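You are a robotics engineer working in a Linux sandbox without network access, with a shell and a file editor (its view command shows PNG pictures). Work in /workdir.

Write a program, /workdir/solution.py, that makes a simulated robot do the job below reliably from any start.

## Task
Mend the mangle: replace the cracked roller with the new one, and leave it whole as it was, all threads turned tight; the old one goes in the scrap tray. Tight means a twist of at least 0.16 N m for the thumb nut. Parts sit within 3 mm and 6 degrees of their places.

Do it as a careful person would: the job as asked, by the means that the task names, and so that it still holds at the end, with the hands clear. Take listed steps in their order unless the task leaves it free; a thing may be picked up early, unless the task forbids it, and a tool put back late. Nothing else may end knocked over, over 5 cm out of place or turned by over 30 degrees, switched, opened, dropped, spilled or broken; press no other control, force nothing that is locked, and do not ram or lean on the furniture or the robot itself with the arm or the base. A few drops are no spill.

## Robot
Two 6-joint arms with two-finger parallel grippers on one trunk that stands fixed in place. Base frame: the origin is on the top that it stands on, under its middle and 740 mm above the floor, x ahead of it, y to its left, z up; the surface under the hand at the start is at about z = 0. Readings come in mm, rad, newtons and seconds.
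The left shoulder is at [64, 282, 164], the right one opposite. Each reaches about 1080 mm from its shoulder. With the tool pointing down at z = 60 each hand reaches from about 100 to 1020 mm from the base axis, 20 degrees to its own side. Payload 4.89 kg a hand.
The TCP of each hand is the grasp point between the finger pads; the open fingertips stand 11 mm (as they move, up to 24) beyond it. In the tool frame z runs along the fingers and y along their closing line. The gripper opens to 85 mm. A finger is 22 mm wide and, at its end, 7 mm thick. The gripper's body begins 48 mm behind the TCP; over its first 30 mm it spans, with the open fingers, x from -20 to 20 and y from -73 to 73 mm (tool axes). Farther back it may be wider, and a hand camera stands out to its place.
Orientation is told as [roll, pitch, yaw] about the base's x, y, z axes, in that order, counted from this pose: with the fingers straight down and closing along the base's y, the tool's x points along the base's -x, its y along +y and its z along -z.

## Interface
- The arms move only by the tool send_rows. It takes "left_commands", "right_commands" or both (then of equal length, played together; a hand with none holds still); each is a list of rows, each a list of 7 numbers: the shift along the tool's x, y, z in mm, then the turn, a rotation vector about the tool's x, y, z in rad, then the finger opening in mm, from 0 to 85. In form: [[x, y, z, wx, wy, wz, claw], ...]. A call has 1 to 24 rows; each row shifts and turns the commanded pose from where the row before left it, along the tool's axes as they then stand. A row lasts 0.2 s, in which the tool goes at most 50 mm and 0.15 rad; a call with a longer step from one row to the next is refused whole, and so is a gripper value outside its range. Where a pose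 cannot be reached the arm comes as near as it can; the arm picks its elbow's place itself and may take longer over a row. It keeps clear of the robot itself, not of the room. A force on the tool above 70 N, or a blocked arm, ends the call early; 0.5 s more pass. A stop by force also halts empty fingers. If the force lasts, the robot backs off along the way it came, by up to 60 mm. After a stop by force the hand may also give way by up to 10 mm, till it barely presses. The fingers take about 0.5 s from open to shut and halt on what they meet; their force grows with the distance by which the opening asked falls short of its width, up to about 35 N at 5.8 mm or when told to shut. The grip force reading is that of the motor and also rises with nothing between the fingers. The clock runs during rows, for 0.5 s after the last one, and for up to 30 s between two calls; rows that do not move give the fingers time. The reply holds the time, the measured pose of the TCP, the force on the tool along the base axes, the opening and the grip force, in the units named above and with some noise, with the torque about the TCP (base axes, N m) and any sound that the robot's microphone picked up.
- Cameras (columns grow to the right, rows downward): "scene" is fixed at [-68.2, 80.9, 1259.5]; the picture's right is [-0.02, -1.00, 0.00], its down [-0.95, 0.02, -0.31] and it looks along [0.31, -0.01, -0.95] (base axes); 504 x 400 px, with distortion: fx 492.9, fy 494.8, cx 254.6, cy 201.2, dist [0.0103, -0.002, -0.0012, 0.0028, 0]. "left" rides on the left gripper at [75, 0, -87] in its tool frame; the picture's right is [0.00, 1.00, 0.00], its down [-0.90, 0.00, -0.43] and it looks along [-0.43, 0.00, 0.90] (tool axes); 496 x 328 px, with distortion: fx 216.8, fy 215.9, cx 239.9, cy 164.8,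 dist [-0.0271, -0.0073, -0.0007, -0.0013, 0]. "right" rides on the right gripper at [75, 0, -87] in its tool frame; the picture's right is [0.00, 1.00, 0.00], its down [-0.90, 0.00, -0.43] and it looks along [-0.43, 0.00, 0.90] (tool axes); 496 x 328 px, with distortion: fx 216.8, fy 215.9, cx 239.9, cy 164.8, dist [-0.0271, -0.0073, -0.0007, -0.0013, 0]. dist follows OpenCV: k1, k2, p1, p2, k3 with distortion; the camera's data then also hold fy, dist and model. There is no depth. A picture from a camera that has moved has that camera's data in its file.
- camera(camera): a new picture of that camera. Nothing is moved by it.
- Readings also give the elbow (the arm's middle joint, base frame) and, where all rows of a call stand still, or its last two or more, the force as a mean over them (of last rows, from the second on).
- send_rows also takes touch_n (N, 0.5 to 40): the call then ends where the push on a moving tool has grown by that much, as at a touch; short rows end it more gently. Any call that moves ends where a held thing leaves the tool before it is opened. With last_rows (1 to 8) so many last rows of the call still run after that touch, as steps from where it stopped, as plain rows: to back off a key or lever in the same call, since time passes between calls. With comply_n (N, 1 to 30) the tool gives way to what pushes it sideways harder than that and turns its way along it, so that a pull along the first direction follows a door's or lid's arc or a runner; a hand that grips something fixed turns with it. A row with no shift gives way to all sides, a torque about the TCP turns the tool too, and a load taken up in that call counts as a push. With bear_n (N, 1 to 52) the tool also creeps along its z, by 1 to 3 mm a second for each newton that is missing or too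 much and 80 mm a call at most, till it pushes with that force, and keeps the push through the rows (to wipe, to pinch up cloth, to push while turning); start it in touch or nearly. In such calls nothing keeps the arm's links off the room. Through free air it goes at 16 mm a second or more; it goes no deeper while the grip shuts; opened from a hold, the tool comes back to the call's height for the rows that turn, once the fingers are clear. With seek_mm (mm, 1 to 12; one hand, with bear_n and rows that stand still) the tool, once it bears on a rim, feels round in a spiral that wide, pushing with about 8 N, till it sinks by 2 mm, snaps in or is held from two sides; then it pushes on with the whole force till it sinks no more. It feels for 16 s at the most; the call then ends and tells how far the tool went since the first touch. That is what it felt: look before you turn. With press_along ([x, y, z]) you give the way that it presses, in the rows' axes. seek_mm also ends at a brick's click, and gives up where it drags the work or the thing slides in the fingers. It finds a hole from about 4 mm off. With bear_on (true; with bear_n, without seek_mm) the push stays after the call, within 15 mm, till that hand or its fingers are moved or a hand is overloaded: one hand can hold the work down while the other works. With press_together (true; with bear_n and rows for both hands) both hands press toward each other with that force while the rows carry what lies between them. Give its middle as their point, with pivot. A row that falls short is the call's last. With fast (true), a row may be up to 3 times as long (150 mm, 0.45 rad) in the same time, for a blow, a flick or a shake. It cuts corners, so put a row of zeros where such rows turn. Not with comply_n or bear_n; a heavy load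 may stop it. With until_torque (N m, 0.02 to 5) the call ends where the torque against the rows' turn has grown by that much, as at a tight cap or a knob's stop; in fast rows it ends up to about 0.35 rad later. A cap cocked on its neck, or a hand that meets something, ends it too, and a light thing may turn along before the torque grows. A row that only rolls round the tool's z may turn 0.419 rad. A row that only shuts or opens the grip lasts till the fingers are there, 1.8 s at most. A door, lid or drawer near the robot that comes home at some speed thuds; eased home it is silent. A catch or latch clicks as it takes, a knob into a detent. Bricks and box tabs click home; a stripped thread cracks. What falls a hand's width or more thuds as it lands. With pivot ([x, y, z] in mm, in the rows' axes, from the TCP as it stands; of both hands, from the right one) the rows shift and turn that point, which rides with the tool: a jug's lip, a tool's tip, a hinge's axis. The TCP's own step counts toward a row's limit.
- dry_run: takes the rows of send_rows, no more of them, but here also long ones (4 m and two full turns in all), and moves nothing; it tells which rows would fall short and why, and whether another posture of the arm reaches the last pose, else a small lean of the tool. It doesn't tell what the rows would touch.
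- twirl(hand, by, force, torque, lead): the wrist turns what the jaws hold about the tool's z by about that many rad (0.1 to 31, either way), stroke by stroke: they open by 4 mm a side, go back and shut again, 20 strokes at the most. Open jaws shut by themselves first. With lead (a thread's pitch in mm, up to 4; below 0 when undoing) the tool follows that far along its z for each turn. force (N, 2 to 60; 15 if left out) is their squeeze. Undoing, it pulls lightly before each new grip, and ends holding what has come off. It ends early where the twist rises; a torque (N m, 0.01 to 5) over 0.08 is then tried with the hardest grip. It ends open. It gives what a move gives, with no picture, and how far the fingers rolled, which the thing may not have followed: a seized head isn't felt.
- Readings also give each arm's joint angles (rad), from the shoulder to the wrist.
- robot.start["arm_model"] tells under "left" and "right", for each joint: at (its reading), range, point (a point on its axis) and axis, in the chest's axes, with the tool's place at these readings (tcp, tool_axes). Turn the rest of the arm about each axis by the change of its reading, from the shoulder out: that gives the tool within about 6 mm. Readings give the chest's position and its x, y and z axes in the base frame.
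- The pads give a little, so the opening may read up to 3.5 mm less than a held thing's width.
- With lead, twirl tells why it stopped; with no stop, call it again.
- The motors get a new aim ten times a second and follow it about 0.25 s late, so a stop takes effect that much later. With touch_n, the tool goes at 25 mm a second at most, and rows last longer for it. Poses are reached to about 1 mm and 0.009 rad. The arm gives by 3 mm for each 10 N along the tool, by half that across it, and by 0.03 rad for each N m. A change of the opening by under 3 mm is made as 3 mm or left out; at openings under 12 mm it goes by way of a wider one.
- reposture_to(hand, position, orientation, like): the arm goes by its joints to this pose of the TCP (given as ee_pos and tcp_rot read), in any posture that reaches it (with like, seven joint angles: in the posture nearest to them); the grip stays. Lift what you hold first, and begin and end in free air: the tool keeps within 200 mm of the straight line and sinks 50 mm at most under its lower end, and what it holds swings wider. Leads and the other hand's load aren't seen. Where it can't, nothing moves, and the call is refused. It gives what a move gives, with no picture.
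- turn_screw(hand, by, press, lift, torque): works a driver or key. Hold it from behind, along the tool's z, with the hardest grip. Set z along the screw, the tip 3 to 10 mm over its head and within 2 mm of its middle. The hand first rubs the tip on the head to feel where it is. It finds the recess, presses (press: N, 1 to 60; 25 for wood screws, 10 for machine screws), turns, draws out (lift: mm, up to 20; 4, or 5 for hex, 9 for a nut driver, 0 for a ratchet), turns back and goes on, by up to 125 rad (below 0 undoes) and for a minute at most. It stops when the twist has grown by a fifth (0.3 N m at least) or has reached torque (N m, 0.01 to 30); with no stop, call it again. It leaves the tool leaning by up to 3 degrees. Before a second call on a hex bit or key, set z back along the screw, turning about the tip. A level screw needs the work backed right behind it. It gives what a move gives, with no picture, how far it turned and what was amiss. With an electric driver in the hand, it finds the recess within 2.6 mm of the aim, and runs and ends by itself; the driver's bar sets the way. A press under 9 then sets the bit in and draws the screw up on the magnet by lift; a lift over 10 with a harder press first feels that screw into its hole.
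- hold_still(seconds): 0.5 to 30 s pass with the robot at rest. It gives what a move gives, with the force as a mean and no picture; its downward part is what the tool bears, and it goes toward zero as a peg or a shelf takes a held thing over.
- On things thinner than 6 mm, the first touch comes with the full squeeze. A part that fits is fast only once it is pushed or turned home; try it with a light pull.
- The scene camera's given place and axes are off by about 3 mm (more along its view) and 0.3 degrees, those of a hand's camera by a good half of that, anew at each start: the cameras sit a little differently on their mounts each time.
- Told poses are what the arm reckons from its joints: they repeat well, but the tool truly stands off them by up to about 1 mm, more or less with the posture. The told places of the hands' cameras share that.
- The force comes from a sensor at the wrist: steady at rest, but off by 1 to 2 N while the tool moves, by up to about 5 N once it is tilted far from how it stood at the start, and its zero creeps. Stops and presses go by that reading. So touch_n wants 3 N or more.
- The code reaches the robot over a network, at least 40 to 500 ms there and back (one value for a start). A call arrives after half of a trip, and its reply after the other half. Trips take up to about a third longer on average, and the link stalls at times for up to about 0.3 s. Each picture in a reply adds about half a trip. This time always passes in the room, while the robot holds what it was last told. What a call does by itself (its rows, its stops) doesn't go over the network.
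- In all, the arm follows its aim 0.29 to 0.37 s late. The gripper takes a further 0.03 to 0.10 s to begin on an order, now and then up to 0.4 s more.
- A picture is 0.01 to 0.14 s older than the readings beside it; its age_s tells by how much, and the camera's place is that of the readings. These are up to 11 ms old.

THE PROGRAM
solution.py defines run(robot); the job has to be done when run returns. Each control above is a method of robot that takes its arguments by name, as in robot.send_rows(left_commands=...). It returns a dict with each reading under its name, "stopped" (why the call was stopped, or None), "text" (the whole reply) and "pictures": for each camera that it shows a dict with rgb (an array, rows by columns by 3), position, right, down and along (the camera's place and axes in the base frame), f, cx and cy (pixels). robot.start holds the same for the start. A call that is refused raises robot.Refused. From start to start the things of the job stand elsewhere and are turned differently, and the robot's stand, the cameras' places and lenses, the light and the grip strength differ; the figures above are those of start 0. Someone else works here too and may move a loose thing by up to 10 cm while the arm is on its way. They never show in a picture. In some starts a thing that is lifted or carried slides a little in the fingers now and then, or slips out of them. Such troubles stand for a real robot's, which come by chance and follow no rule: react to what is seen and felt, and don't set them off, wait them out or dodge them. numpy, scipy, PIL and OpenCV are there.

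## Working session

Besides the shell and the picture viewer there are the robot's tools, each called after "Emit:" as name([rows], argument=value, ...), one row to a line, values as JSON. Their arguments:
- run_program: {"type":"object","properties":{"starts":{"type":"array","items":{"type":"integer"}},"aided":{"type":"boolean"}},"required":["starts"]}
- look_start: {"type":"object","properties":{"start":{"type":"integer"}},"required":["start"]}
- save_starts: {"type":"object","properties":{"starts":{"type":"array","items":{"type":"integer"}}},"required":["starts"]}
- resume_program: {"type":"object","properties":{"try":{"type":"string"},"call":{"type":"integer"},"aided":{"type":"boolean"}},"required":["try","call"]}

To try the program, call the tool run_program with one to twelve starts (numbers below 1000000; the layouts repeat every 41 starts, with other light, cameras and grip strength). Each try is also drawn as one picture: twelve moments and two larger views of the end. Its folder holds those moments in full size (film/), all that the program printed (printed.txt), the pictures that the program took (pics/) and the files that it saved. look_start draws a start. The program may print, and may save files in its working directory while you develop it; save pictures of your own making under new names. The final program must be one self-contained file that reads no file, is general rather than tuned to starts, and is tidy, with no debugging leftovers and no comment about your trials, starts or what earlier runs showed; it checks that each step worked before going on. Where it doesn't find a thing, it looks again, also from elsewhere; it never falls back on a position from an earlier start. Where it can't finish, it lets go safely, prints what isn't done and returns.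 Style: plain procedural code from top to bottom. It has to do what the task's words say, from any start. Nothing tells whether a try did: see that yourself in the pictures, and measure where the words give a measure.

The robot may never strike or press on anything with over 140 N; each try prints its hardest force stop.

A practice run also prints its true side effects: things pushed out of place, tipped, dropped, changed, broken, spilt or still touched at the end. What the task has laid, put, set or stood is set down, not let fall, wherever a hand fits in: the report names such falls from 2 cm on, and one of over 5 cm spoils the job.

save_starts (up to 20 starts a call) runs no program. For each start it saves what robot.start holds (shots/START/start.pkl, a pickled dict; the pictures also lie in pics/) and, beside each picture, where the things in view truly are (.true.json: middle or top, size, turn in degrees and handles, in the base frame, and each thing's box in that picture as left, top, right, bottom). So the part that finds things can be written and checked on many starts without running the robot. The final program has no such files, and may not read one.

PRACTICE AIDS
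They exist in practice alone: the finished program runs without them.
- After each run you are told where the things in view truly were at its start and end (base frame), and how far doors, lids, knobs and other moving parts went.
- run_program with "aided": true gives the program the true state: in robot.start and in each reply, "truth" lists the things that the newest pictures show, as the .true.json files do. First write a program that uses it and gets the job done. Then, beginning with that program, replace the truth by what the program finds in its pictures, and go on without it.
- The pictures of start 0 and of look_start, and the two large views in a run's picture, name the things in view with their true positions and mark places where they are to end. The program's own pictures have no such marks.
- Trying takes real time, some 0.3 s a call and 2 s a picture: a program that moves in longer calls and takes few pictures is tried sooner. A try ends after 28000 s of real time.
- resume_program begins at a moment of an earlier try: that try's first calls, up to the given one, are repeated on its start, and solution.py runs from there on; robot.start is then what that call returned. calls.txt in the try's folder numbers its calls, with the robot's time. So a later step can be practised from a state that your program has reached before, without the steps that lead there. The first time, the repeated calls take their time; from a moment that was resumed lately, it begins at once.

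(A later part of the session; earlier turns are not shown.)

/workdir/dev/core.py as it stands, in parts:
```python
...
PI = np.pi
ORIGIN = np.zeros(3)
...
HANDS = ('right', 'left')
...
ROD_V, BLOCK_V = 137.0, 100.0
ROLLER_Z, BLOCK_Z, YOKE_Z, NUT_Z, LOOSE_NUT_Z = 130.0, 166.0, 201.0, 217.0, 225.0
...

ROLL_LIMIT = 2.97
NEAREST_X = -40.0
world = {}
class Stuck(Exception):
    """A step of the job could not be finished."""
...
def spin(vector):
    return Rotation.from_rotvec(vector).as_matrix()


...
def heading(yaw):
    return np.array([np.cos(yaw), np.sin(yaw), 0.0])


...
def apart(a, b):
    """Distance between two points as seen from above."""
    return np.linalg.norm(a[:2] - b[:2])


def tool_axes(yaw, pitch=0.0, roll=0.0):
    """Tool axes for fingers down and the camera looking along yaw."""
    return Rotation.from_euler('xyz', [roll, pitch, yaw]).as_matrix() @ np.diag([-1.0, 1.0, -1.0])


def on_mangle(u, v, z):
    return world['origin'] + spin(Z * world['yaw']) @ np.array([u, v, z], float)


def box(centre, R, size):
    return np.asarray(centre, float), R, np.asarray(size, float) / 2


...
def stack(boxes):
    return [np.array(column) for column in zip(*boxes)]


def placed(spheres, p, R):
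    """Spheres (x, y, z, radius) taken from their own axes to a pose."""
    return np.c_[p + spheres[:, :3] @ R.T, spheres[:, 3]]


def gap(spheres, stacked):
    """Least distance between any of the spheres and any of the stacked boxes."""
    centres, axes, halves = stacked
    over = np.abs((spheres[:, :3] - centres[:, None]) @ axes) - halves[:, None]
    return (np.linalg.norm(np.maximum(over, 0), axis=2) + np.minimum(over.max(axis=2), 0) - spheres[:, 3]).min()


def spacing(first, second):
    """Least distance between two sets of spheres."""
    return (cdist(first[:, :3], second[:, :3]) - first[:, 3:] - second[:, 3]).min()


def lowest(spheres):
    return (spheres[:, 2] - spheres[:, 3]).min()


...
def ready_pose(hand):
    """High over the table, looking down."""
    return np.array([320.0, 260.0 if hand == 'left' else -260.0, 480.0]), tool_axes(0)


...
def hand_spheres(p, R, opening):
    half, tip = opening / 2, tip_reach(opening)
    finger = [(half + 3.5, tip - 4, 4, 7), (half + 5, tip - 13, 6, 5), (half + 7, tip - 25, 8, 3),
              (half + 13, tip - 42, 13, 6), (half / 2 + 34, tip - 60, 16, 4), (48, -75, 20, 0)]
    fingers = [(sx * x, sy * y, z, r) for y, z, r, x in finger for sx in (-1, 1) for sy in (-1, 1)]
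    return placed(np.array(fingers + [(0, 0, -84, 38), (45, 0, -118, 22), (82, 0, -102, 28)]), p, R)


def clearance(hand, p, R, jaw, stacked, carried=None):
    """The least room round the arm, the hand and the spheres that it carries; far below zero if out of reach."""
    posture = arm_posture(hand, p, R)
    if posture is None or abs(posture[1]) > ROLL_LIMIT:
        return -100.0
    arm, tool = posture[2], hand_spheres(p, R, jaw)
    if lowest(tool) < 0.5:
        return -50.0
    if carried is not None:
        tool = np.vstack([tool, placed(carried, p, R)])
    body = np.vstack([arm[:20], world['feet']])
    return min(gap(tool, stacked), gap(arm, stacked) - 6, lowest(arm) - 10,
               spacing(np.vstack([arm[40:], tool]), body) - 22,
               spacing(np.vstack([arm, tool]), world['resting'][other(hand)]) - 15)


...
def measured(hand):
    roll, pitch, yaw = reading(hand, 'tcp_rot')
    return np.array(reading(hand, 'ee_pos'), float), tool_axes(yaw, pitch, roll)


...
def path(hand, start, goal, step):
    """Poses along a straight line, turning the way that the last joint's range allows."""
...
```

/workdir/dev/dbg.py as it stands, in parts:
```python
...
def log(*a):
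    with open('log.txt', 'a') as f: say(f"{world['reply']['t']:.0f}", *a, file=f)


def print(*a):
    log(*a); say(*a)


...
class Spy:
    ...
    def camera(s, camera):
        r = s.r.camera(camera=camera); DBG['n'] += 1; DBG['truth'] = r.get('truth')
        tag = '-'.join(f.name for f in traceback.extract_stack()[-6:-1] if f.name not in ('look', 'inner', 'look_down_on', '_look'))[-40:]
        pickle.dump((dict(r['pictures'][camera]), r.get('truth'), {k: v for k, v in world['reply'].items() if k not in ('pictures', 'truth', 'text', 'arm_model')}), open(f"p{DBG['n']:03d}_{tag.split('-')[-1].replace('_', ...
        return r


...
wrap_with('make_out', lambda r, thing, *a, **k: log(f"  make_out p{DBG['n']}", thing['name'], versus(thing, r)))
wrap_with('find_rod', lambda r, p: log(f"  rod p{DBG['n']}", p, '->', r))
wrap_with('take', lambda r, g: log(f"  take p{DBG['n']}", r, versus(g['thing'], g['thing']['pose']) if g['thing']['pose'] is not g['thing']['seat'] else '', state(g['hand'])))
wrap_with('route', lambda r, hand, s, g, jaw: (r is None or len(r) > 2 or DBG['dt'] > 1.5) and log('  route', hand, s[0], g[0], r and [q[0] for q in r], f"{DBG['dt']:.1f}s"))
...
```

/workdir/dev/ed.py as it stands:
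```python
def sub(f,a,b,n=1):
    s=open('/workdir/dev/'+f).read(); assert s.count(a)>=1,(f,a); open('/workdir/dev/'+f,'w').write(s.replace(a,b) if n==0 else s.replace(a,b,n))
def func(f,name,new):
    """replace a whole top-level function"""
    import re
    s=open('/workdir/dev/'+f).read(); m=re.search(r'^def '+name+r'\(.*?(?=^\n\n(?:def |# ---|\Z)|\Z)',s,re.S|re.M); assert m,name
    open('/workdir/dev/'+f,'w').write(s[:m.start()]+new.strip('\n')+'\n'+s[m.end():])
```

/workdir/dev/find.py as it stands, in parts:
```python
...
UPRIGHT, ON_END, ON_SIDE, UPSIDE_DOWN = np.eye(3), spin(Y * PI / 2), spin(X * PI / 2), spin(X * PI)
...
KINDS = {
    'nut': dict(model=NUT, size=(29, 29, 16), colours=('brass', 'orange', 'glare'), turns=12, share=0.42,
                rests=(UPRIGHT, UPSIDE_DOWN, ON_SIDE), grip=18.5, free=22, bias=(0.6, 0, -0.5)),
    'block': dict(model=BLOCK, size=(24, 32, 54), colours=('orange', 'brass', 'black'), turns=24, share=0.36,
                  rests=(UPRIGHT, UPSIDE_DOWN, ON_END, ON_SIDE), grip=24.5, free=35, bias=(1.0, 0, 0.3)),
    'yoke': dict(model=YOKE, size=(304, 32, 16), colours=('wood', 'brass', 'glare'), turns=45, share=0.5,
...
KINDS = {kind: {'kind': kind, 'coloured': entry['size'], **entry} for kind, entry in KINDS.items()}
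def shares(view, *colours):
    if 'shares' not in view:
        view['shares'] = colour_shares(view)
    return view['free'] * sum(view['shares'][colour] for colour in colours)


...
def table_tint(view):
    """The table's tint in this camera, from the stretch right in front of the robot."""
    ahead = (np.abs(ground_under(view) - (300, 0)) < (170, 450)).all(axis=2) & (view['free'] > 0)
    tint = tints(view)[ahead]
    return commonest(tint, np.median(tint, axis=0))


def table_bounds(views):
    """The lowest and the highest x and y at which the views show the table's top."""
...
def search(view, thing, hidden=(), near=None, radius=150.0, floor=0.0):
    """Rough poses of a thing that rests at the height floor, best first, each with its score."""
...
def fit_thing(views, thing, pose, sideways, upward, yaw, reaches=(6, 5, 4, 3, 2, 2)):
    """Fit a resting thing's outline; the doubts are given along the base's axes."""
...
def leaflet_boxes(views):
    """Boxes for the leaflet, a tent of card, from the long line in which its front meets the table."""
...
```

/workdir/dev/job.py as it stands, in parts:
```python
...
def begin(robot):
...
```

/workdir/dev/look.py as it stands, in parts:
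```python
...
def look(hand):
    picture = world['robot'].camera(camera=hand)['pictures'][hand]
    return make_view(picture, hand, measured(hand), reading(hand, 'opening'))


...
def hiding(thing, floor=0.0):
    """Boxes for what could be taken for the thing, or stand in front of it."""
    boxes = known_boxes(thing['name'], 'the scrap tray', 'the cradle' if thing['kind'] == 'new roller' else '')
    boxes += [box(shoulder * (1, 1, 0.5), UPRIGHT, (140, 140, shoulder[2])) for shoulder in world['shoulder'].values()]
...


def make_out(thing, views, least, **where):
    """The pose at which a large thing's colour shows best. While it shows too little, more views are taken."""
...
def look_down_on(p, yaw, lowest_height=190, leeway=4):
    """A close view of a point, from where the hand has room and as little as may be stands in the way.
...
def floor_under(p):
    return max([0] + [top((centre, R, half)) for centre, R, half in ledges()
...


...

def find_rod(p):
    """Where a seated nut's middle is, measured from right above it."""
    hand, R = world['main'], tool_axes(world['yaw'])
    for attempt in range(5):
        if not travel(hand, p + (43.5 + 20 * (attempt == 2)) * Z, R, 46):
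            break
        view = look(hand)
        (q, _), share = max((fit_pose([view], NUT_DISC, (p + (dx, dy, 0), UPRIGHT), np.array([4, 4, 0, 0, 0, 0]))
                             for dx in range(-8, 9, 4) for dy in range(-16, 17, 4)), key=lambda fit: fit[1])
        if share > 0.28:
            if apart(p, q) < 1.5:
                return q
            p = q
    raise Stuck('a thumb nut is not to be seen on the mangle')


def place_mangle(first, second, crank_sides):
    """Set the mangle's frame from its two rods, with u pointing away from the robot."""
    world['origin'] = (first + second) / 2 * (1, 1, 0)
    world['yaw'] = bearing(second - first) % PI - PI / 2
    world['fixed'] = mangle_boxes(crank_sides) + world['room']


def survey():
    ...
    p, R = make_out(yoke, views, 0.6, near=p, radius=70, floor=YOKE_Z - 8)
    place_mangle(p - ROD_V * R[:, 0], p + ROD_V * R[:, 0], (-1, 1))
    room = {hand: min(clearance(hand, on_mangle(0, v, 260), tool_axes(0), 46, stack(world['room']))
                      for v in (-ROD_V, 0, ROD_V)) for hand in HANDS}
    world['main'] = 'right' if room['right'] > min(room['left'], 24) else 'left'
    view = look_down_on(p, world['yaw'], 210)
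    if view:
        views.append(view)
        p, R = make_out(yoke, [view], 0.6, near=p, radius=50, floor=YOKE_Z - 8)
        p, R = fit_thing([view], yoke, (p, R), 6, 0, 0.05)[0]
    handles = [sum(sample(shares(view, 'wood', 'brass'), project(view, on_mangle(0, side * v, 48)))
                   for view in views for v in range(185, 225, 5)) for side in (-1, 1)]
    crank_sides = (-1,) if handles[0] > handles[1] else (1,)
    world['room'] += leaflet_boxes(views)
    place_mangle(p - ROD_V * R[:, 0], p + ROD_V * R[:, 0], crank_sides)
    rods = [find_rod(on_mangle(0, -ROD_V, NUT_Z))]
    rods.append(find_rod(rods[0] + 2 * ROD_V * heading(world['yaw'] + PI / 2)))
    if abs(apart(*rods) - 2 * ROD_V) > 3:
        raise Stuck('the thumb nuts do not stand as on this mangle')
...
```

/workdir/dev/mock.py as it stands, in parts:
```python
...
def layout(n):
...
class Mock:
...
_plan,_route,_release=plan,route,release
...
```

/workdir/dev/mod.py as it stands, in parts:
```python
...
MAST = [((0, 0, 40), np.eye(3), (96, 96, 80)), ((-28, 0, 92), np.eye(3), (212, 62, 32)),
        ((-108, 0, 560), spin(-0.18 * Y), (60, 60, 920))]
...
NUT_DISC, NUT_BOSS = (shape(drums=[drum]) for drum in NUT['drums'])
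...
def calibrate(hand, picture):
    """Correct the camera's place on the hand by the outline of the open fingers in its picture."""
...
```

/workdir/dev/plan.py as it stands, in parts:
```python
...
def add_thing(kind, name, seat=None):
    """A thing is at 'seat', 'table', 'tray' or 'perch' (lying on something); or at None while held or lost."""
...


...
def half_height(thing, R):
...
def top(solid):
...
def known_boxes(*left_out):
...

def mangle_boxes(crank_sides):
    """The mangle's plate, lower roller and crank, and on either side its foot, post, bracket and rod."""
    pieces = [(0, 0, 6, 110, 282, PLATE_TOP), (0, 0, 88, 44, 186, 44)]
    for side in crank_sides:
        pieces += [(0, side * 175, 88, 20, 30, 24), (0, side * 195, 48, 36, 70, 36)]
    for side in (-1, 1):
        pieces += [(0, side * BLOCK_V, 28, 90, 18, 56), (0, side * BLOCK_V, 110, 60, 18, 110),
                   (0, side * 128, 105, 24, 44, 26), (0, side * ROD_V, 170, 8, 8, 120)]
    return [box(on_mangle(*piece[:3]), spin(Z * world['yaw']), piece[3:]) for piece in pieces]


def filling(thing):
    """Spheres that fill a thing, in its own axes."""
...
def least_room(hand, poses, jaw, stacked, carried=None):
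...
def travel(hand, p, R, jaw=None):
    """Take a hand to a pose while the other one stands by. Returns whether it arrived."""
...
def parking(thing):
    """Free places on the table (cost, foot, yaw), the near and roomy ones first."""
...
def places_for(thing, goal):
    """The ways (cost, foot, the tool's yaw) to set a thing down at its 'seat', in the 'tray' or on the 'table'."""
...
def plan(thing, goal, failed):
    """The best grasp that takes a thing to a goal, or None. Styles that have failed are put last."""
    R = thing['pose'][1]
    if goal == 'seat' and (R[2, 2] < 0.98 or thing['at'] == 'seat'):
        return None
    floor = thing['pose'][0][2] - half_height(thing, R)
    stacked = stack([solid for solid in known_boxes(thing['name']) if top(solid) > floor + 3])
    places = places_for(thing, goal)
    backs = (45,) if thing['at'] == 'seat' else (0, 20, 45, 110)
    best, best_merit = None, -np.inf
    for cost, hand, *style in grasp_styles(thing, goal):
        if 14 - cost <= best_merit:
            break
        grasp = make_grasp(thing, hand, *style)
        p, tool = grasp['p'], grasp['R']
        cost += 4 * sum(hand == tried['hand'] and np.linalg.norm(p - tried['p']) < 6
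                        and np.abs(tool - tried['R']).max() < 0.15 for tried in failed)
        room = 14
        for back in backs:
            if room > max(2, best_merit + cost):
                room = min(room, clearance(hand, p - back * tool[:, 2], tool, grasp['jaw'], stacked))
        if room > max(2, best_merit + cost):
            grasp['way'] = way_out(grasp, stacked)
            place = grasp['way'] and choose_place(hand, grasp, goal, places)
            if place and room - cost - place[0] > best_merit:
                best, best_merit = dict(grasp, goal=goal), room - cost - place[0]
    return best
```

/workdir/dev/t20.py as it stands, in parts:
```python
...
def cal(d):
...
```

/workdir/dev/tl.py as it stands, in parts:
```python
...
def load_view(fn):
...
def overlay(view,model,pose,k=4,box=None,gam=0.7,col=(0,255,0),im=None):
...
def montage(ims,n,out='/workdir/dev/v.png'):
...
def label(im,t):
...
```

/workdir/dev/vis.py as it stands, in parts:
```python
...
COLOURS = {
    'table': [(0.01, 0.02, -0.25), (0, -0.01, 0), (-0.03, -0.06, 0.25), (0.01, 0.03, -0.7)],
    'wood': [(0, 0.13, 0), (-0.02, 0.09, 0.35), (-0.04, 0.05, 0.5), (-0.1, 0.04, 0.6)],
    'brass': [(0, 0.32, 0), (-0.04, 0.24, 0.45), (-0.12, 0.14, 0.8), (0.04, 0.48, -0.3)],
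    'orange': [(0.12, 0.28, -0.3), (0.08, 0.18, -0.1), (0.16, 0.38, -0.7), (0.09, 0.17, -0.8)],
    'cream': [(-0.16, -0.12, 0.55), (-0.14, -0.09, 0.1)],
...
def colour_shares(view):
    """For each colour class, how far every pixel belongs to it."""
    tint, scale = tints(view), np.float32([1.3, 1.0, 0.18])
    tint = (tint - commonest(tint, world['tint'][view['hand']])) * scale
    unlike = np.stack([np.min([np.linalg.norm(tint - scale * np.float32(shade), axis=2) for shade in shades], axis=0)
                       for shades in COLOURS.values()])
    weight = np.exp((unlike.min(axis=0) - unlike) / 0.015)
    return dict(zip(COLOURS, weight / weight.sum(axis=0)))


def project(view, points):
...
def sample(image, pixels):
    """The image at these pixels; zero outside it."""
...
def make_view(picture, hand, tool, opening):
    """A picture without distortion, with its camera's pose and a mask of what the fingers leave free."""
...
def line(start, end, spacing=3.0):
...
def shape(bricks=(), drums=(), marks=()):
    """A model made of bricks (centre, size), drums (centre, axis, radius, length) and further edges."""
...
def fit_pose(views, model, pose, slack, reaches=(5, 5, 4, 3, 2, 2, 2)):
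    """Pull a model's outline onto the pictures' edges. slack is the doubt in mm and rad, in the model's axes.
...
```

```bash
cd /workdir/dev; cat > /tmp/e.py <<'EOF'
exec(open('ed.py').read())
sub('core.py','ROLL_LIMIT = 2.97','ROLL_LIMIT = 3.04')
sub('core.py','''    return min(gap(tool, stacked), gap(arm, stacked) - 6, lowest(arm) - 10,
''','''    return min(gap(tool, stacked), gap(arm, stacked) - 6, lowest(arm) - 10, 7 + 100 * (ROLL_LIMIT - abs(posture[1])),
''')
sub('vis.py','''    weight = np.exp((unlike''','''    unlike[list(COLOURS).index('glare')] *= (view['rgb'][..., :2] < (250, 200)).any(axis=2)
    weight = np.exp((unlike''')
sub('vis.py','''"""For each colour class, how far every pixel belongs to it."""''','''"""For each colour class, how far every pixel belongs to it. Overexposed pixels count as glare."""''')
sub('look.py','''        p, R = make_out(yoke, [view], 0.6, near=p, radius=50, floor=YOKE_Z - 8)
        p, R = fit_thing([view], yoke, (p, R), 6, 0, 0.05)[0]
''','''    rough = [pose for view in views for score, pose in search(view, yoke, (), p, 50, YOKE_Z - 8) if score > 0.5]
    p, R = max((fit_thing(views, yoke, pose, 6, 0, 0.05) for pose in rough + [(p, R)]), key=lambda fit: fit[1])[0]
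''')
sub('look.py',"shares(view, 'wood', 'brass'), project","shares(view, 'wood', 'brass', 'glare'), project")
func('look.py','find_rod','''
def find_rod(p):
    """Where a seated nut's middle is, measured from right above it. While it isn't seen, the search is widened."""
    hand, R, wider = world['main'], tool_axes(world['yaw']), 0
    for _ in range(6):
        if not travel(hand, p + (43.5 + wider) * Z, R, 46):
            break
        view = look(hand)
        starts = [p + (x, y, 0) for x in range(-8 - wider, 9 + wider, 4) for y in range(-16 - wider, 17 + wider, 4)]
        (q, _), share = max((fit_pose([view], NUT_DISC, (start, UPRIGHT), np.array([4, 4, 0, 0, 0, 0]))
                             for start in starts), key=lambda fit: fit[1])
        if share < 0.28:
            wider += 12
        elif apart(p, q) < 1.5 and not wider:
            return q
        else:
            p, wider = q, 0
    raise Stuck('a thumb nut is not to be seen on the mangle')
''')
EOF
python3 /tmp/e.py; cat > t43.py <<'EOF'
# replay of the survey's searches on logged pictures
exec(open('t23.py').read().split("if __name__=='__main__':\n  last")[0])
for d in [x for x in sorted(glob.glob('/workdir/runs/*_*')) if os.path.exists(x+'/log.txt') and glob.glob(x+'/p003_survey*')][int(sys.argv[1])::2]:
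    cal(d); views=[load_view(f) for f in sorted(glob.glob(d+'/p00[123]_survey*'))]; world['table']=table_bounds(views[:2]); world['things']=[]; world['origin']=300*X
    far,left=world['table'][1]; world['shoulder']={'left':np.array([60,420,164.]),'right':np.array([60,-420,164.])}
    world['fixed']=world['room']=[box(*s) for s in MAST]+[box((far+50,0,500),UPRIGHT,(100,3000,1000)),box((0,left+50,500),UPRIGHT,(3000,100,1000))]
    T={t['name']:t for v in views for t in v['truth'] or []}
    if 'yoke bar' not in T: continue
    tour=lambda near: iter(())
    try:
        p=make_out(dict(KINDS['plate'],name='m'),views[:2],0.3)[0]; yoke=dict(KINDS['yoke'],name='y',rests=(UPRIGHT,))
        p,R=make_out(yoke,views[:2],0.6,near=p,radius=70,floor=YOKE_Z-8); e0=apart(p,np.array(T['yoke bar']['centre']))
        rough=[pose for view in views for score,pose in search(view,yoke,(),p,50,YOKE_Z-8) if score>0.5]
        (p,R),sh=max((fit_thing(views,yoke,pose,6,0,0.05) for pose in rough+[(p,R)]),key=lambda fit:fit[1])
        place_mangle(p-ROD_V*R[:,0],p+ROD_V*R[:,0],(-1,1))
        h=[sum(sample(shares(view,'wood','brass','glare'),project(view,on_mangle(0,side*v,48))) for view in views for v in range(185,225,5)) for side in (-1,1)]
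        world['room']+=leaflet_boxes(views); place_mangle(p-ROD_V*R[:,0],p+ROD_V*R[:,0],(-1,))
        along=spin(Z*PI/2); add_thing('yoke','the yoke',(on_mangle(0,0,YOKE_Z),along)); add_thing('old roller','o',(on_mangle(0,0,ROLLER_Z),along))
        for s in(-1,1): add_thing('block','b',(on_mangle(0,s*BLOCK_V,BLOCK_Z),along)); add_thing('nut','n',(on_mangle(0,s*ROD_V,225),along))
        new=add_thing('new roller','the new roller'); q=make_out(new,views,0.62)[0]
        er=apart(q,np.array(T['new roller']['centre'])) if 'new roller' in T else -1; ey=apart(p,np.array(T['yoke bar']['centre']))
        if ey>2.5 or abs(world['yaw'])>0.015 or h[0]<h[1]+3 or er>15 or e0>15 or len(world['room'])<8: print(d[-12:],f"e0 {e0:.0f} yoke {ey:.1f} yaw {world['yaw']:.3f} sh {sh:.2f} handles {h[0]:.0f} {h[1]:.0f} roller {er:.0f} room {len(world['room'])}",flush=True)
    except Stuck as e: print(d[-12:],e)
EOF
python3 t43.py 0 & python3 t43.py 1; wait
```

```text
s/018_start1 e0 12 yoke 7.8 yaw 0.001 sh 0.33 handles 1 0 roller 26 room 8
/018_start32 e0 3 yoke 15.1 yaw -0.003 sh 0.39 handles 22 0 roller 3 room 8
/018_start33 e0 7 yoke 7.8 yaw 0.003 sh 0.36 handles 21 6 roller 5 room 8
/018_start37 e0 6 yoke 6.6 yaw -0.000 sh 0.41 handles 20 5 roller 2 room 8
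/020_start18 e0 3 yoke 1.1 yaw 0.007 sh 0.33 handles 0 0 roller 1 room 8
/021_start18 e0 4 yoke 2.0 yaw 0.007 sh 0.31 handles 0 0 roller 0 room 8
/022_start72 e0 41 yoke 1.2 yaw -0.001 sh 0.48 handles 22 0 roller 2 room 8
/023_start69 e0 4 yoke 1.3 yaw -0.001 sh 0.37 handles 16 0 roller 29 room 8
/023_start83 e0 29 yoke 13.1 yaw 0.008 sh 0.31 handles 0 0 roller 27 room 8
024_start201 e0 5 yoke 4.9 yaw 0.004 sh 0.38 handles 20 6 roller 4 room 8
024_start202 e0 7 yoke 8.5 yaw -0.001 sh 0.31 handles 0 0 roller 1 room 8
024_start205 e0 1 yoke 0.1 yaw 0.001 sh 0.42 handles 15 16 roller 3 room 8
024_start209 e0 15 yoke 0.2 yaw 0.001 sh 0.44 handles 22 0 roller 0 room 8
024_start206 e0 5 yoke 0.7 yaw 0.005 sh 0.38 handles 0 0 roller 26 room 8
```

```bash
cd /workdir/dev; cat > t44.py <<'EOF'
exec(open('t23.py').read().split("if __name__=='__main__':\n  last")[0])
out=[]
for d in [x for x in sorted(glob.glob('/workdir/runs/*_*')) if os.path.exists(x+'/log.txt') and glob.glob(x+'/p003_survey*')]:
    L=open(d+'/log.txt').read(); r=re.findall(r'rod p(\d+) .*-> \[(.*?)\]',L)
    if len(r)<2: continue
    cal(d); world['room']=[]; rods=[np.array(x[1].split(),float) for x in r]; place_mangle(*rods,())
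    vs=[load_view(glob.glob(f'{d}/p{int(x[0]):03d}*')[0]) for x in r]
    out.append([np.mean([sample(shares(view,*c),project(view,on_mangle(0,side*v,48))) for v in range(185,225,5)]) for c in (('wood','brass'),('wood','brass','glare')) for side,view in zip((-1,1),vs)])
o=np.array(out); print(len(o)); print(np.percentile(o,[0,5,50,95,100],axis=0)); print(np.sort(o[:,0]-o[:,1])[:8],np.sort(o[:,2]-o[:,3])[:8])
EOF
python3 t44.py
```

```text
85
[[0.   0.   0.   0.  ]
 [0.   0.   0.   0.  ]
 [0.75 0.   0.75 0.  ]
 [0.77 0.01 0.77 0.34]
 [0.79 0.37 0.79 0.62]]
[-0.01 -0.   -0.   -0.   -0.   -0.    0.01  0.01] [-0.01 -0.   -0.   -0.   -0.   -0.    0.13  0.26]
```

```bash
cd /workdir/dev; cat >> t44.py <<'EOF'
ims=[]
for d in [x for x in sorted(glob.glob('/workdir/runs/*_*')) if os.path.exists(x+'/log.txt') and glob.glob(x+'/p003_survey*')]:
    L=open(d+'/log.txt').read(); r=re.findall(r'rod p(\d+) .*-> \[(.*?)\]',L)
    if len(r)<2: continue
    a=out.pop(0)
    if a[0]-a[1]>0.3: continue
    print(d[-12:],np.round(a,2))
    if len(ims)>=8: continue
    cal(d); world['room']=[]; rods=[np.array(x[1].split(),float) for x in r]; place_mangle(*rods,())
    v=load_view(glob.glob(f'{d}/p{int(r[0][0]):03d}*')[0]); ims.append(label(overlay(v,shape(marks=[line((0,-20,0),(0,20,0))]),(on_mangle(0,-205,48),UPRIGHT),3,170),d[-12:]))
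montage(ims,4)
EOF
python3 t44.py | tail -12
```

```text
s/018_start5 [0.02 0.01 0.75 0.01]
/020_start13 [0.03 0.   0.75 0.  ]
/020_start18 [0.   0.01 0.   0.01]
/021_start18 [0. 0. 0. 0.]
/022_start60 [0.25 0.   0.75 0.04]
/022_start68 [0.01 0.   0.75 0.  ]
/022_start77 [0.03 0.   0.75 0.25]
/023_start83 [0. 0. 0. 0.]
/023_start87 [0.02 0.01 0.75 0.01]
/023_start91 [0.12 0.01 0.75 0.01]
024_start202 [0. 0. 0. 0.]
024_start206 [0. 0. 0. 0.]
```

View /workdir/dev/v.png

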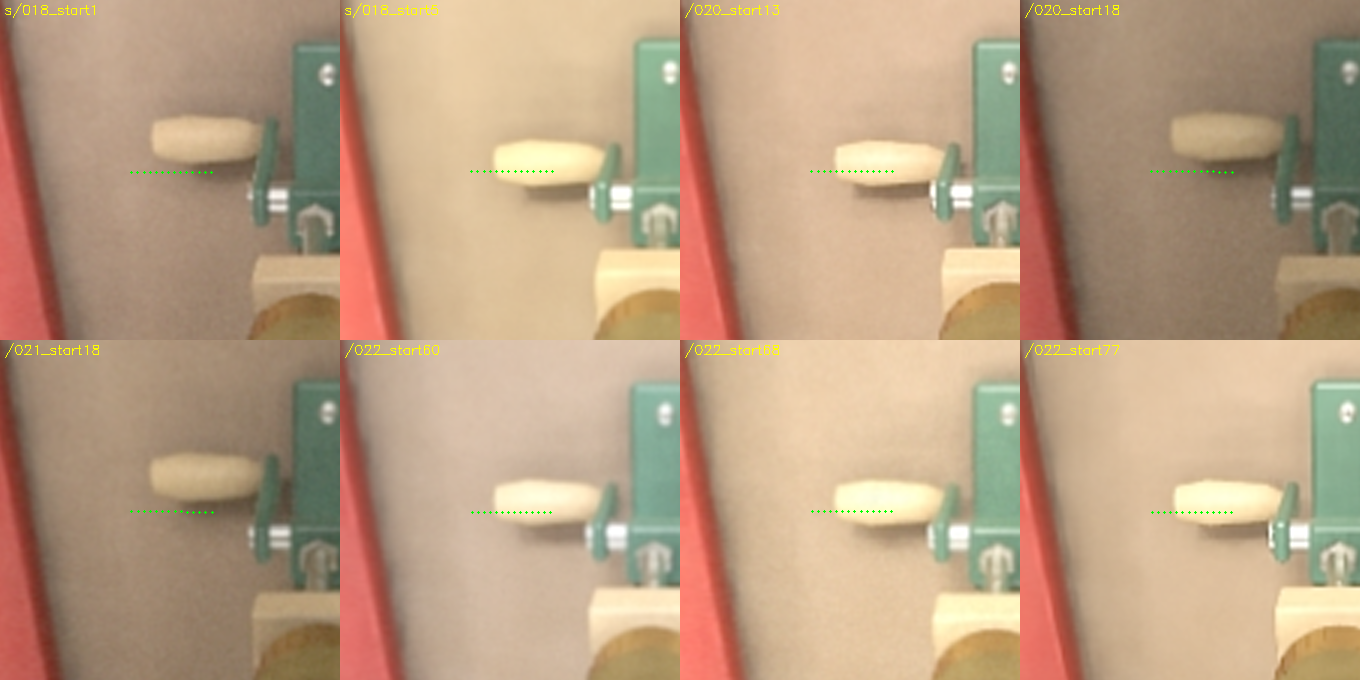

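```bash
cd /workdir/dev; cat > t44.py <<'EOF'
exec(open('t23.py').read().split("if __name__=='__main__':\n  last")[0])
out=[]
for d in [x for x in sorted(glob.glob('/workdir/runs/*_*')) if os.path.exists(x+'/log.txt') and glob.glob(x+'/p003_survey*')]:
    L=open(d+'/log.txt').read(); r=re.findall(r'rod p(\d+) .*-> \[(.*?)\]',L)
    if len(r)<2: continue
    cal(d); world['room']=[]; rods=[np.array(x[1].split(),float) for x in r]; place_mangle(*rods,())
    vs=[load_view(glob.glob(f'{d}/p{int(x[0]):03d}*')[0]) for x in r]
    out.append([np.mean([sample(shares(view,'green'),project(view,on_mangle(u,side*v,88))) for u in (-5,0,5)]) for side,view in zip((-1,1),vs) for v in range(146,166,2)])
o=np.array(out); print(len(o)); print(np.percentile(o,[0,5,50,95,100],axis=0))
EOF
python3 t44.py
```

```text
85
[[0.98 0.01 0.   0.   0.   0.   0.77 1.   0.51 0.   0.93 0.03 0.   0.   0.   0.   0.   0.   0.   0.  ]
 [1.   0.49 0.   0.   0.   0.   0.89 1.   0.81 0.   1.   0.41 0.   0.   0.   0.   0.   0.   0.   0.  ]
 [1.   0.75 0.   0.   0.   0.1  1.   1.   0.97 0.04 1.   0.71 0.   0.   0.   0.   0.   0.   0.   0.  ]
 [1.   0.94 0.15 0.   0.   0.5  1.   1.   1.   0.38 1.   0.9  0.04 0.   0.   0.   0.   0.   0.   0.  ]
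 [1.   1.   0.3  0.   0.   0.78 1.   1.   1.   0.51 1.   0.98 0.16 0.   0.   0.   0.   0.   0.   0.  ]]
```

```bash
cd /workdir/dev; cat > /tmp/e.py <<'EOF'
exec(open('ed.py').read())
sub('look.py','''    """Where a seated nut's middle is, measured from right above it. While it isn't seen, the search is widened."""''','''    """A seated nut's middle, and the view from right above that shows it. While it is not seen, the search widens."""''')
sub('look.py','''            return q
        else:''','''            return q, view
        else:''')
func('look.py','survey','''
def survey_room():
    """Look over the table with both hands, and note the walls at its far and left edges. Returns the views."""
    views = []
    for hand in HANDS[::-1]:
        if not travel(hand, *ready_pose(hand), 85):
            raise Stuck('the table cannot be surveyed')
        picture = world['robot'].camera(camera=hand)['pictures'][hand]
        calibrate(hand, picture)
        views.append(make_view(picture, hand, measured(hand), 85))
        world['tint'][hand] = table_tint(views[-1])
    world['table'] = table_bounds(views)
    far, left = world['table'][1]
    world['room'] += [box((far + 50, 0, 500), UPRIGHT, (100, 3000, 1000)),
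                      box((0, left + 50, 500), UPRIGHT, (3000, 100, 1000))]
    return views


def survey_mangle(views):
    """Find the mangle by its plate and its yoke, then exactly by its nuts. Returns the places of the nuts."""
    p = make_out(dict(KINDS['plate'], name='the mangle'), views, 0.3)[0]
    yoke = dict(KINDS['yoke'], name='the yoke', rests=(UPRIGHT,))
    p, R = make_out(yoke, views, 0.6, near=p, radius=70, floor=YOKE_Z - 8)
    place_mangle(p - ROD_V * R[:, 0], p + ROD_V * R[:, 0])
    room = {hand: min(clearance(hand, on_mangle(0, v, 260), tool_axes(0), 46, stack(world['room']))
                      for v in (-ROD_V, 0, ROD_V)) for hand in HANDS}
    world['main'] = 'right' if room['right'] > min(room['left'], 24) else 'left'
    views += filter(None, [look_down_on(p, world['yaw'], 210)])
    rough = [pose for view in views for score, pose in search(view, yoke, (), p, 50, YOKE_Z - 8) if score > 0.5]
    p, R = max((fit_thing(views, yoke, pose, 6, 0, 0.05) for pose in rough + [(p, R)]), key=lambda fit: fit[1])[0]
    world['room'] += leaflet_boxes(views)
    place_mangle(p - ROD_V * R[:, 0], p + ROD_V * R[:, 0])

    right, right_view = find_rod(on_mangle(0, -ROD_V, NUT_Z))
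    left, left_view = find_rod(right + 2 * ROD_V * heading(world['yaw'] + PI / 2))
    if abs(apart(right, left) - 2 * ROD_V) > 3:
        raise Stuck('the thumb nuts do not stand as on this mangle')
    place_mangle(right, left)
    crank = [side for side, view in ((-1, right_view), (1, left_view))
             if sample(shares(view, 'green'), project(view, on_mangle(0, side * 160, 88))) > 0.5]
    place_mangle(right, left, crank or (-1, 1))
    return right, left


def survey():
    """Find the table, the mangle and what stands round it. Returns the things by name."""
    views = survey_room()
    rods = survey_mangle(views)
    across, along = spin(Z * world['yaw']), spin(Z * (world['yaw'] + PI / 2))
    for side, word, rod in zip((-1, 1), ('right', 'left'), rods):
        add_thing('nut', f'the {word} nut', (np.r_[rod[:2], LOOSE_NUT_Z], across))
        add_thing('block', f'the {word} block', (on_mangle(0, side * BLOCK_V, BLOCK_Z), along * (side, side, 1)))
    add_thing('yoke', 'the yoke', (on_mangle(0, 0, YOKE_Z), along))
    old = add_thing('old roller', 'the cracked roller', (on_mangle(0, 0, ROLLER_Z), along))
    world['tray'], new = add_thing('tray', 'the scrap tray'), add_thing('new roller', 'the new roller')
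    for thing in (world['tray'], new):
        thing.update(pose=make_out(thing, views, 0.62), at='table')
    new['seat'] = old['seat']
    cradle = add_thing('cradle', 'the cradle')
    found = [entry for view in views for entry in search(view, cradle, hiding(cradle)) if entry[0] > 0.7]
    if found:
        cradle.update(pose=max(found, key=lambda entry: entry[0])[1], at='table')
    return {thing['name']: thing for thing in world['things']}
''')
sub('look.py',"def place_mangle(first, second, crank_sides):","def place_mangle(first, second, crank_sides=(-1, 1)):")
sub('dbg.py',"p, '->', r))\nwrap_with('take'","p, '->', r[0]))\nwrap_with('take'")
EOF
python3 /tmp/e.py; ./build.sh; awk 'length>120{print FILENAME": "FNR": "length}' core.py vis.py mod.py find.py plan.py look.py job.py; python3 mock.py 1 4 | cut -c1-250
```

```text
1670 ../solution.py
1 o [ 348. -250.] right 88/-100 [new roller>seat l e[11.  0. -9.] off[-15.  -0.   8.] j58 way[ 0.  0. 45.] 0.1s] (route l [320. 260. 480.]>[380.  -5. 137.] 3 0.3s) (route l [ 348. -265.  183.]>[320. 260. 480.] 3 0.6s) park n[ 152. -205.]| n[-118.  15
4 o [248. 150.] right 81/88 [new roller>seat r e[-11.   0. -60.] off[-15.   0.   8.] j58 way[ 0.  0. 45.] 0.0s] (route r [325. 332.  74.]>[248. 135. 205.] 3 0.6s) park n[ 132. -175.]| n[192. -55.]| y[312. -85.]- b[ 222. -145.]| b[ 222. -235.]| rows 1
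```

```bash
cd /workdir/dev; cat > t45.py <<'EOF'
import glob,re,numpy as np,sys
n=0
for d in sorted(sum([glob.glob(f'/workdir/runs/{k}_*') for k in sys.argv[1:]],[])):
    try: L=open(d+'/log.txt').read()
    except: continue
    m=re.search(r'survey \[(.*?)\]',L)
    if not m: continue
    o=np.array(m[1].split(),float); n+=1; lines=L.split('\n')
    for i,l in enumerate(lines):
        m=re.match(r'(\d+) DROPPED the (.*?) [rl] \[(.*?)\]',l)
        if m:
            p=np.array(eval(m[3]))-o; prev=[x for x in lines[:i] if re.search(r' (take p|plan )',x)]; t0=int(prev[-1].split()[0]); goal=[x for x in prev if ' plan ' in x][-1]
            nx=next((x for x in lines[i:] if re.search(r'(sight|trace) p\d+.*'+m[2]+r'.*-> \[',x)),None); q=nx and (np.array(re.search(r'-> \[(.*?)\]',nx)[1].split(),float)-o).round().astype(int).tolist()
            print(d[-12:],m[2],re.search(r' (seat|table|tray) ',goal)[1],f'+{int(m[1])-t0}s',p.round().astype(int).tolist(),'->',q,'STOPPED' if 'Stopped' in L else '')
print(n,'starts')
EOF
python3 t45.py 018 019 022 024; grep DROPPED ../runs/023_start87/log.txt | cut -c1-100
```

```text
/018_start30 new roller seat +2s [154, 39, 266] -> [162, 40, 20] STOPPED
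/018_start32 yoke table +7s [273, -260, 111] -> [276, -259, 6] 
/018_start32 right block seat +2s [361, -52, 265] -> [363, -51, 27] 
/018_start37 yoke table +7s [341, -114, 99] -> [337, -112, 6] 
s/018_start5 right block table +7s [82, -89, 315] -> [192, -155, 12] STOPPED
/019_start10 cracked roller tray +6s [5, -75, 289] -> [28, -7, 24] STOPPED
/019_start11 right block table +5s [23, -119, 314] -> None STOPPED
/019_start12 cracked roller tray +20s [0, 0, 174] -> [-29, -65, 22] STOPPED
/019_start12 cracked roller tray +6s [8, -126, 289] -> [-29, -65, 22] STOPPED
/019_start13 cracked roller tray +17s [-1, 0, 195] -> [21, -347, 22] 
/019_start13 new roller seat +8s [1, 0, 291] -> [-104, -21, 28] 
/019_start15 right nut table +8s [86, -187, 290] -> [83, -185, 8] 
/019_start15 left nut table +6s [52, 112, 290] -> [-35, 165, 8] 
/019_start15 right nut seat +5s [69, -177, 290] -> [-124, -112, 8] 
/019_start15 left nut table +9s [143, 111, 64] -> [133, 76, 8] 
/019_start15 left nut table +6s [137, 88, 166] -> [156, 115, 8] 
/019_start16 left nut table +18s [0, 137, 267] -> [153, -53, 8] 
/019_start16 left block table +17s [0, 100, 227] -> [2, 217, 27] 
/019_start16 right nut seat +3s [188, -221, 159] -> [187, -221, 8] 
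/019_start16 left nut seat +5s [154, -53, 290] -> [155, -52, 8] 
/019_start17 right block table +19s [0, -100, 223] -> [142, -112, 27] STOPPED
/019_start17 left block table +6s [256, 56, 265] -> [83, 121, 16] STOPPED
/019_start17 right block seat +9s [64, -106, 316] -> [401, -190, 12] STOPPED
/019_start17 left block table +3s [84, 121, 315] -> [95, 135, 12] STOPPED
/019_start17 left block table +18s [94, 135, 49] -> [93, 140, 12] STOPPED
/019_start17 left block table +6s [-68, 218, 190] -> [-104, 272, 12] STOPPED
s/019_start2 left nut table +4s [152, 7, 290] -> [378, -84, 8] STOPPED
s/019_start2 yoke table +5s [161, -75, 290] -> [84, -42, 6] STOPPED
/019_start20 cracked roller tray +12s [17, -345, 83] -> [18, -346, 22] STOPPED
/019_start20 cracked roller tray +3s [16, -345, 109] -> [18, -345, 23] STOPPED
s/019_start3 cracked roller tray +7s [16, -283, 290] -> [368, -654, 20] 
s/019_start3 new roller seat +33s [-61, 226, 66] -> [-55, 209, 20] 
s/019_start6 left block table +7s [99, 175, 315] -> [108, 197, 12] 
s/019_start6 right block seat +26s [120, -201, 87] -> [121, -202, 27] 
s/019_start6 left block table +7s [119, 217, 140] -> [121, 205, 12] 
s/019_start6 left block table +31s [122, 220, 55] -> [121, 220, 12] 
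s/019_start6 left block table +7s [121, 220, 68] -> [111, 212, 12] 
s/019_start8 yoke table +10s [232, -112, 58] -> [233, -110, 7] 
s/019_start8 yoke seat +7s [1, 0, 279] -> None 
s/019_start8 right nut seat +15s [161, -246, 53] -> [162, -247, 8] 
/022_start64 left block seat +3s [120, -195, 265] -> [119, -199, 27] 
/022_start69 right nut seat +19s [-117, -198, 27] -> [-111, -146, 8] STOPPED
/022_start70 new roller seat +3s [37, 420, 216] -> [36, 408, 21] 
/022_start77 cracked roller tray +2s [1, 0, 290] -> [0, 0, 130] 
024_start200 left block table +5s [134, 12, 265] -> [115, 26, 27] 
024_start206 yoke table +3s [170, -95, 292] -> [129, -71, 8] STOPPED
024_start207 left block table +7s [121, -201, 93] -> [79, -201, 12] 
024_start207 new roller seat +2s [93, 189, 290] -> [82, 196, 21] 
024_start209 yoke table +6s [313, -81, 81] -> [321, -79, 8] 
47 starts
161 DROPPED the right nut r [248.4, 12.7, 268.1] [0.007, -0.002, 0.003] F[-0.5, -0.2, -0.3] T[0.01, 
185 DROPPED the right nut r [368.5, -20.4, 290.1] [0.0, 0.0, 2.887] F[-1.6, -0.1, 0.5] T[-0.01, -0.2
```

```bash
cd /workdir/dev; cat > t46.py <<'EOF'
import sys; __name__='x'
exec(open('mock.py').read()); import builtins; print=builtins.print
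n=int(sys.argv[1]); T=layout(n); LOG=[]; PARK=[]; m=Mock(n); begin(m); things=survey(); name=sys.argv[2]; th=things[name]; rest=globals()[sys.argv[3]]; yaw=float(sys.argv[4])
gone={'nut':0,'block':3}[name.split()[-1]]
for k in ['the right nut','the left nut','the yoke'][:gone]:
    t=things[k]; c,foot,y=parking(t)[0]; t.update(at='table',pose=(foot+t['size'][2]/2*Z,spin(Z*y)))
pl=places_for(th,'table')[:40]; places_for=lambda t,g:pl
vs=list(range(-250,211,20)); print(name,sys.argv[3:],'v from',vs[0])
for u in range(-90,91,15):
    row=''
    for v in vs:
        R=spin(Z*yaw)@rest; p=on_mangle(u,v,15); p[2]=floor_under(p)+half_height(th,R); th.update(at='table',pose=(p,R))
        if gap(placed(filling(th),p,R),stack(known_boxes(name)))<-1: row+='#'; continue
        g=_plan(th,'table',[]); row+='X' if not g else '.' if g['R'][2,2]<-0.99 else 'o'
    print(f'{u:4d}',row,flush=True)
EOF
(timeout 550 python3 t46.py 0 'the right nut' UPRIGHT 0 > a.txt &  timeout 550 python3 t46.py 0 'the right block' ON_END 0.5 > b.txt; wait); cat a.txt b.txt
```

```text
the right nut ['UPRIGHT', '0'] v from -250
 -90 .......oo...oo...ooo####
 -75 o....ooooo..oooooooo####
 -60 o..oo###################
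 -45 o.ooo#o##Xooooooo##o####
 -30 o.ooX#X##XooooooX##X####
 -15 oXXXX#X##XXXXXXXX##o#X##
   0 .XXXX#X##XXXXXXXX##o#X##
  15 ooXXX#X##XooooooX##X#o##
  30 ooooX#X##XooooooX##o#oo#
  45 o.ooo#o##oooooooo##o#ooo
  60 o..oo################oo.
  75 o....oooooooooooooooooo.
  90 .....oooooooooooooooooo.
the right block ['ON_END', '0.5'] v from -250
 -90 o......oooo.oooo..oo####
 -75 o....###################
 -60 o.ooo###################
 -45 o.ooX####XXooooo###X####
 -30 oXXXX####XXXXXXX###X####
 -15 XXXXX#####XXXXXX#####X##
   0 XXXXX#####XXXXXX#####X##
  15 oXXXX#####XXXXXX#####o##
  30 oXXXX#####oooooX#####oo#
  45 ooXXX#X###oooooXX####ooX
  60 oooooo###############ooo
  75 o##ooo###############oo.
  90 o###oooooooooooooo...o..
```

```bash
cd /workdir/dev; cat >> plan.py <<'EOF'


def shoves(thing):
    """Free ways (yaw, length) along which a thing would slide farther into the open, the best first."""
    centre, R = thing['pose']
    stacked = obstacles(thing)
    core, funnel = filling(thing) - (0, 0, 0, 3), np.array([(0, 0, 10, 25), (0, 0, 50, 45), (0, 0, 90, 70)])
    least, found = gap(placed(funnel, centre, UPRIGHT), stacked) + 5, []
    for yaw in np.arange(16) * PI / 8:
        for length in range(10, 101, 10):
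            end = centre + length * heading(yaw)
            if gap(placed(core, end, R), stacked) < 0:
                break
            merit = min(gap(placed(funnel, end, UPRIGHT), stacked), 10) - length / 20
            if merit > least:
                found.append((merit, yaw, length))
    return [(yaw, length) for _, yaw, length in sorted(found, reverse=True)]


def plan_push(thing):
    """How the shut fingertips can push a small thing into the open: hand, tool axes and the TCP's way; or None."""
    centre, R = thing['pose']
    body, stacked = placed(filling(thing), centre, R), stack(known_boxes(thing['name']))
    for yaw, length in shoves(thing):
        for pitch, turn, roll in itertools.product((-0.4, -0.7, -1.0, -1.2), np.arange(-5, 6) * PI / 8, (0, 1, -1)):
            tool = tool_axes(yaw + turn, pitch) @ spin(roll * PI / 2 * Z)
            tips = hand_spheres(ORIGIN, tool, 0)[:4]
            start = (centre - tips[:, :3].mean(axis=0)) * (1, 1, 0) + (lowest(body) + 4 - lowest(tips)) * Z
            while spacing(hand_spheres(start, tool, 0), body) < 5:
                start -= 3 * heading(yaw)
            way = [start - 110 * tool[:, 2], start, start + (length + 5) * heading(yaw)]
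            for hand in HANDS:
                if all(clearance(hand, p, tool, 0, stacked) > 2 for p in way[::-1]) and least_room(
                        hand, [(p, tool) for p in [way[0] + 200 * Z] + way], 0, stacked) > 2:
                    return hand, tool, way
    return None
EOF
cat > /tmp/e.py <<'EOF'
exec(open('ed.py').read())
sub('plan.py','''    floor = thing['pose'][0][2] - half_height(thing, R)
    stacked = stack([solid for solid in known_boxes(thing['name']) if top(solid) > floor + 3])
    places = places_for(thing, goal)
''','''    stacked, places = obstacles(thing), places_for(thing, goal)
''')
sub('plan.py','''    R = thing['pose'][1]
    if goal == 'seat' and (R[2, 2] < 0.98 or''','''    if goal == 'seat' and (thing['pose'][1][2, 2] < 0.98 or''')
sub('plan.py','''def mangle_boxes(''','''def obstacles(thing):
    """The stacked boxes that rise above what a thing rests on."""
    p, R = thing['pose']
    return stack([solid for solid in known_boxes(thing['name']) if top(solid) > p[2] - half_height(thing, R) + 3])


def mangle_boxes(''')
EOF
python3 /tmp/e.py; python3 - <<'EOF'
s=open('/workdir/dev/t46.py').read()
s=s.replace("g=_plan(th,'table',[]); row+='X' if not g else '.' if g['R'][2,2]<-0.99 else 'o'","""if abs(u)>45 or old[(u+90)//15][5+vs.index(v)]!='X': row+=' '; continue
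        c='X'
        for k in '123':
            t0=time.time(); push=plan_push(th); worst=max(worst,time.time()-t0)
            if not push: break
            d=push[2][2]-push[2][1]; p=th['pose'][0]+d*(1-5/np.linalg.norm(d)); p[2]=floor_under(p)+half_height(th,R); th['pose']=(p,R)
            if _plan(th,'table',[]): c=k; break
        row+=c""").replace("vs=list","worst=0; old=open(sys.argv[5]).read().split('\\n')[1:]\nvs=list")+"print('worst',worst)\n"
open('/workdir/dev/t47.py','w').write(s)
EOF
(timeout 550 python3 t47.py 0 'the right nut' UPRIGHT 0 a.txt > a2.txt &  timeout 550 python3 t47.py 0 'the right block' ON_END 0.5 b.txt > b2.txt; wait); cat a2.txt b2.txt
```

```text
the right nut ['UPRIGHT', '0', 'a.txt'] v from -250
 -90                     ####
 -75                     ####
 -60      ###################
 -45      # ##X       ## ####
 -30     X#X##X      X##1####
 -15  2XXX#X##XXXXXXXX## #X##
   0  XXXX#X##XXXXXXXX## #X##
  15   XXX#X##X      X##1# ##
  30     X#X##X      X## #  #
  45      # ##        ## #   
  60      ################   
  75                         
  90                         
worst 15.202344179153442
the right block ['ON_END', '0.5', 'b.txt'] v from -250
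 -90                     ####
 -75      ###################
 -60      ###################
 -45     X####XX     ###1####
 -30  XXXX####XXXX1XX###1####
 -15 12XXX#####XXXXXX#####X##
   0 12XXX#####XXXXXX#####X##
```

```bash
cd /workdir/dev; cat > t48.py <<'EOF'
import sys; __name__='x'
exec(open('mock.py').read()); import builtins; print=builtins.print
n=0; T=layout(n); LOG=[]; PARK=[]; m=Mock(n); begin(m); things=survey(); th=things['the right nut']
funnel=np.array([(0, 0, 10, 25), (0, 0, 50, 45), (0, 0, 90, 70)])
for u,v in ((0,-130),(-30,-130),(-15,-170),(0,-190),(-30,-170),(0,0),(15,0),(-30,70),(0,130)):
    R=UPRIGHT; p=on_mangle(u,v,15); p[2]=floor_under(p)+8; th.update(at='table',pose=(p,R)); centre=p
    print(u,v,'funnel',round(gap(placed(funnel,p,UPRIGHT),obstacles(th))),[(round(np.degrees(y)),l) for y,l in shoves(th)][:6],len(shoves(th)))
    body, stacked = placed(filling(th), centre, R), stack(known_boxes(th['name'])); res=[]
    for yaw in np.arange(8)*PI/4:
        best=(-1,)
        for pitch, turn, roll in itertools.product((-0.4, -0.7, -1.0, -1.2), np.arange(-5, 6,1) * PI / 8, (0, 1, -1)):
            tool = tool_axes(yaw + turn, pitch) @ spin(roll * PI / 2 * Z)
            tips = hand_spheres(ORIGIN, tool, 0)[:4]
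            start = (centre - tips[:, :3].mean(axis=0)) * (1, 1, 0) + (lowest(body) + 4 - lowest(tips)) * Z
            while spacing(hand_spheres(start, tool, 0), body) < 5: start -= 3 * heading(yaw)
            L=-5
            while L<100 and gap(hand_spheres(start+(L+5)*heading(yaw),tool,0),stacked)>1 and lowest(hand_spheres(start,tool,0))>0.5: L+=5
            if L-5>best[0]: best=(L-5,pitch,round(np.degrees(turn)),roll)
        res.append(best)
    print('    ',res)
EOF
python3 t48.py
```

```text
0 -130 funnel -78 [(338, 100), (202, 100), (202, 90), (338, 90), (0, 100), (180, 100)] 85
     [(20, -1.0, 0, 1), (25, -1.0, -45, 1), (-1,), (25, -1.0, 45, 1), (20, -1.0, -22, 1), (-1,), (-1,), (-1,)]
-30 -130 funnel -52 [(202, 70), (202, 80), (180, 80), (225, 90), (202, 90), (180, 90)] 57
     [(50, -1.0, 0, 1), (40, -1.0, -22, 1), (35, -1.0, -22, 1), (-1,), (-1,), (-1,), (-1,), (0, -1.0, 68, 1)]
-15 -170 funnel -65 [(180, 80), (202, 90), (180, 90), (202, 100), (180, 100), (202, 80)] 78
     [(20, -0.7, 0, 0), (25, -0.7, -45, 0), (-1,), (-1,), (-1,), (-1,), (-1,), (-1,)]
0 -190 funnel -70 [(338, 100), (202, 100), (180, 100), (0, 100), (180, 90), (0, 90)] 106
     [(5, -0.7, 0, 0), (5, -0.7, -45, 0), (-1,), (5, -0.7, 45, 0), (5, -0.7, 0, 0), (5, -0.7, -45, 0), (-1,), (5, -0.7, 45, 0)]
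-30 -170 funnel -50 [(202, 70), (180, 70), (202, 80), (180, 80), (180, 60), (225, 90)] 72
     [(35, -0.7, 0, 0), (40, -0.4, -45, 0), (40, -0.7, -112, 1), (-1,), (-1,), (-1,), (-1,), (40, -0.7, 68, 0)]
0 0 funnel -71 [(180, 100), (0, 100), (202, 100), (158, 100), (22, 100), (338, 100)] 80
     [(10, -1.0, -22, 1), (10, -1.0, -68, 1), (-1,), (10, -1.0, 45, 1), (10, -1.0, -22, 1), (10, -1.0, -68, 1), (-1,), (10, -1.0, 45, 1)]
15 0 funnel -71 [(0, 90), (338, 100), (22, 100), (0, 100), (338, 90), (22, 90)] 81
     [(-1,), (-1,), (95, -1.0, 68, 1), (30, -0.7, 45, 0), (25, -1.0, -22, 1), (30, -0.7, -45, 0), (95, -1.0, -90, 1), (-1,)]
-30 70 funnel -62 [(202, 80), (180, 80), (202, 90), (180, 90), (202, 100), (180, 100)] 58
     [(40, -1.0, 0, 1), (40, -1.0, -22, 1), (30, -1.0, -90, 1), (-1,), (-1,), (-1,), (-1,), (0, -1.0, 68, 1)]
0 130 funnel -78 [(22, 100), (45, 100), (22, 90), (0, 100), (45, 90), (0, 90)] 61
     [(95, -0.7, -112, 0), (-1,), (-1,), (-1,), (75, -0.7, 112, 0), (40, -0.7, 68, 0), (15, -1.0, -68, 1), (10, -0.7, -112, 0)]
```

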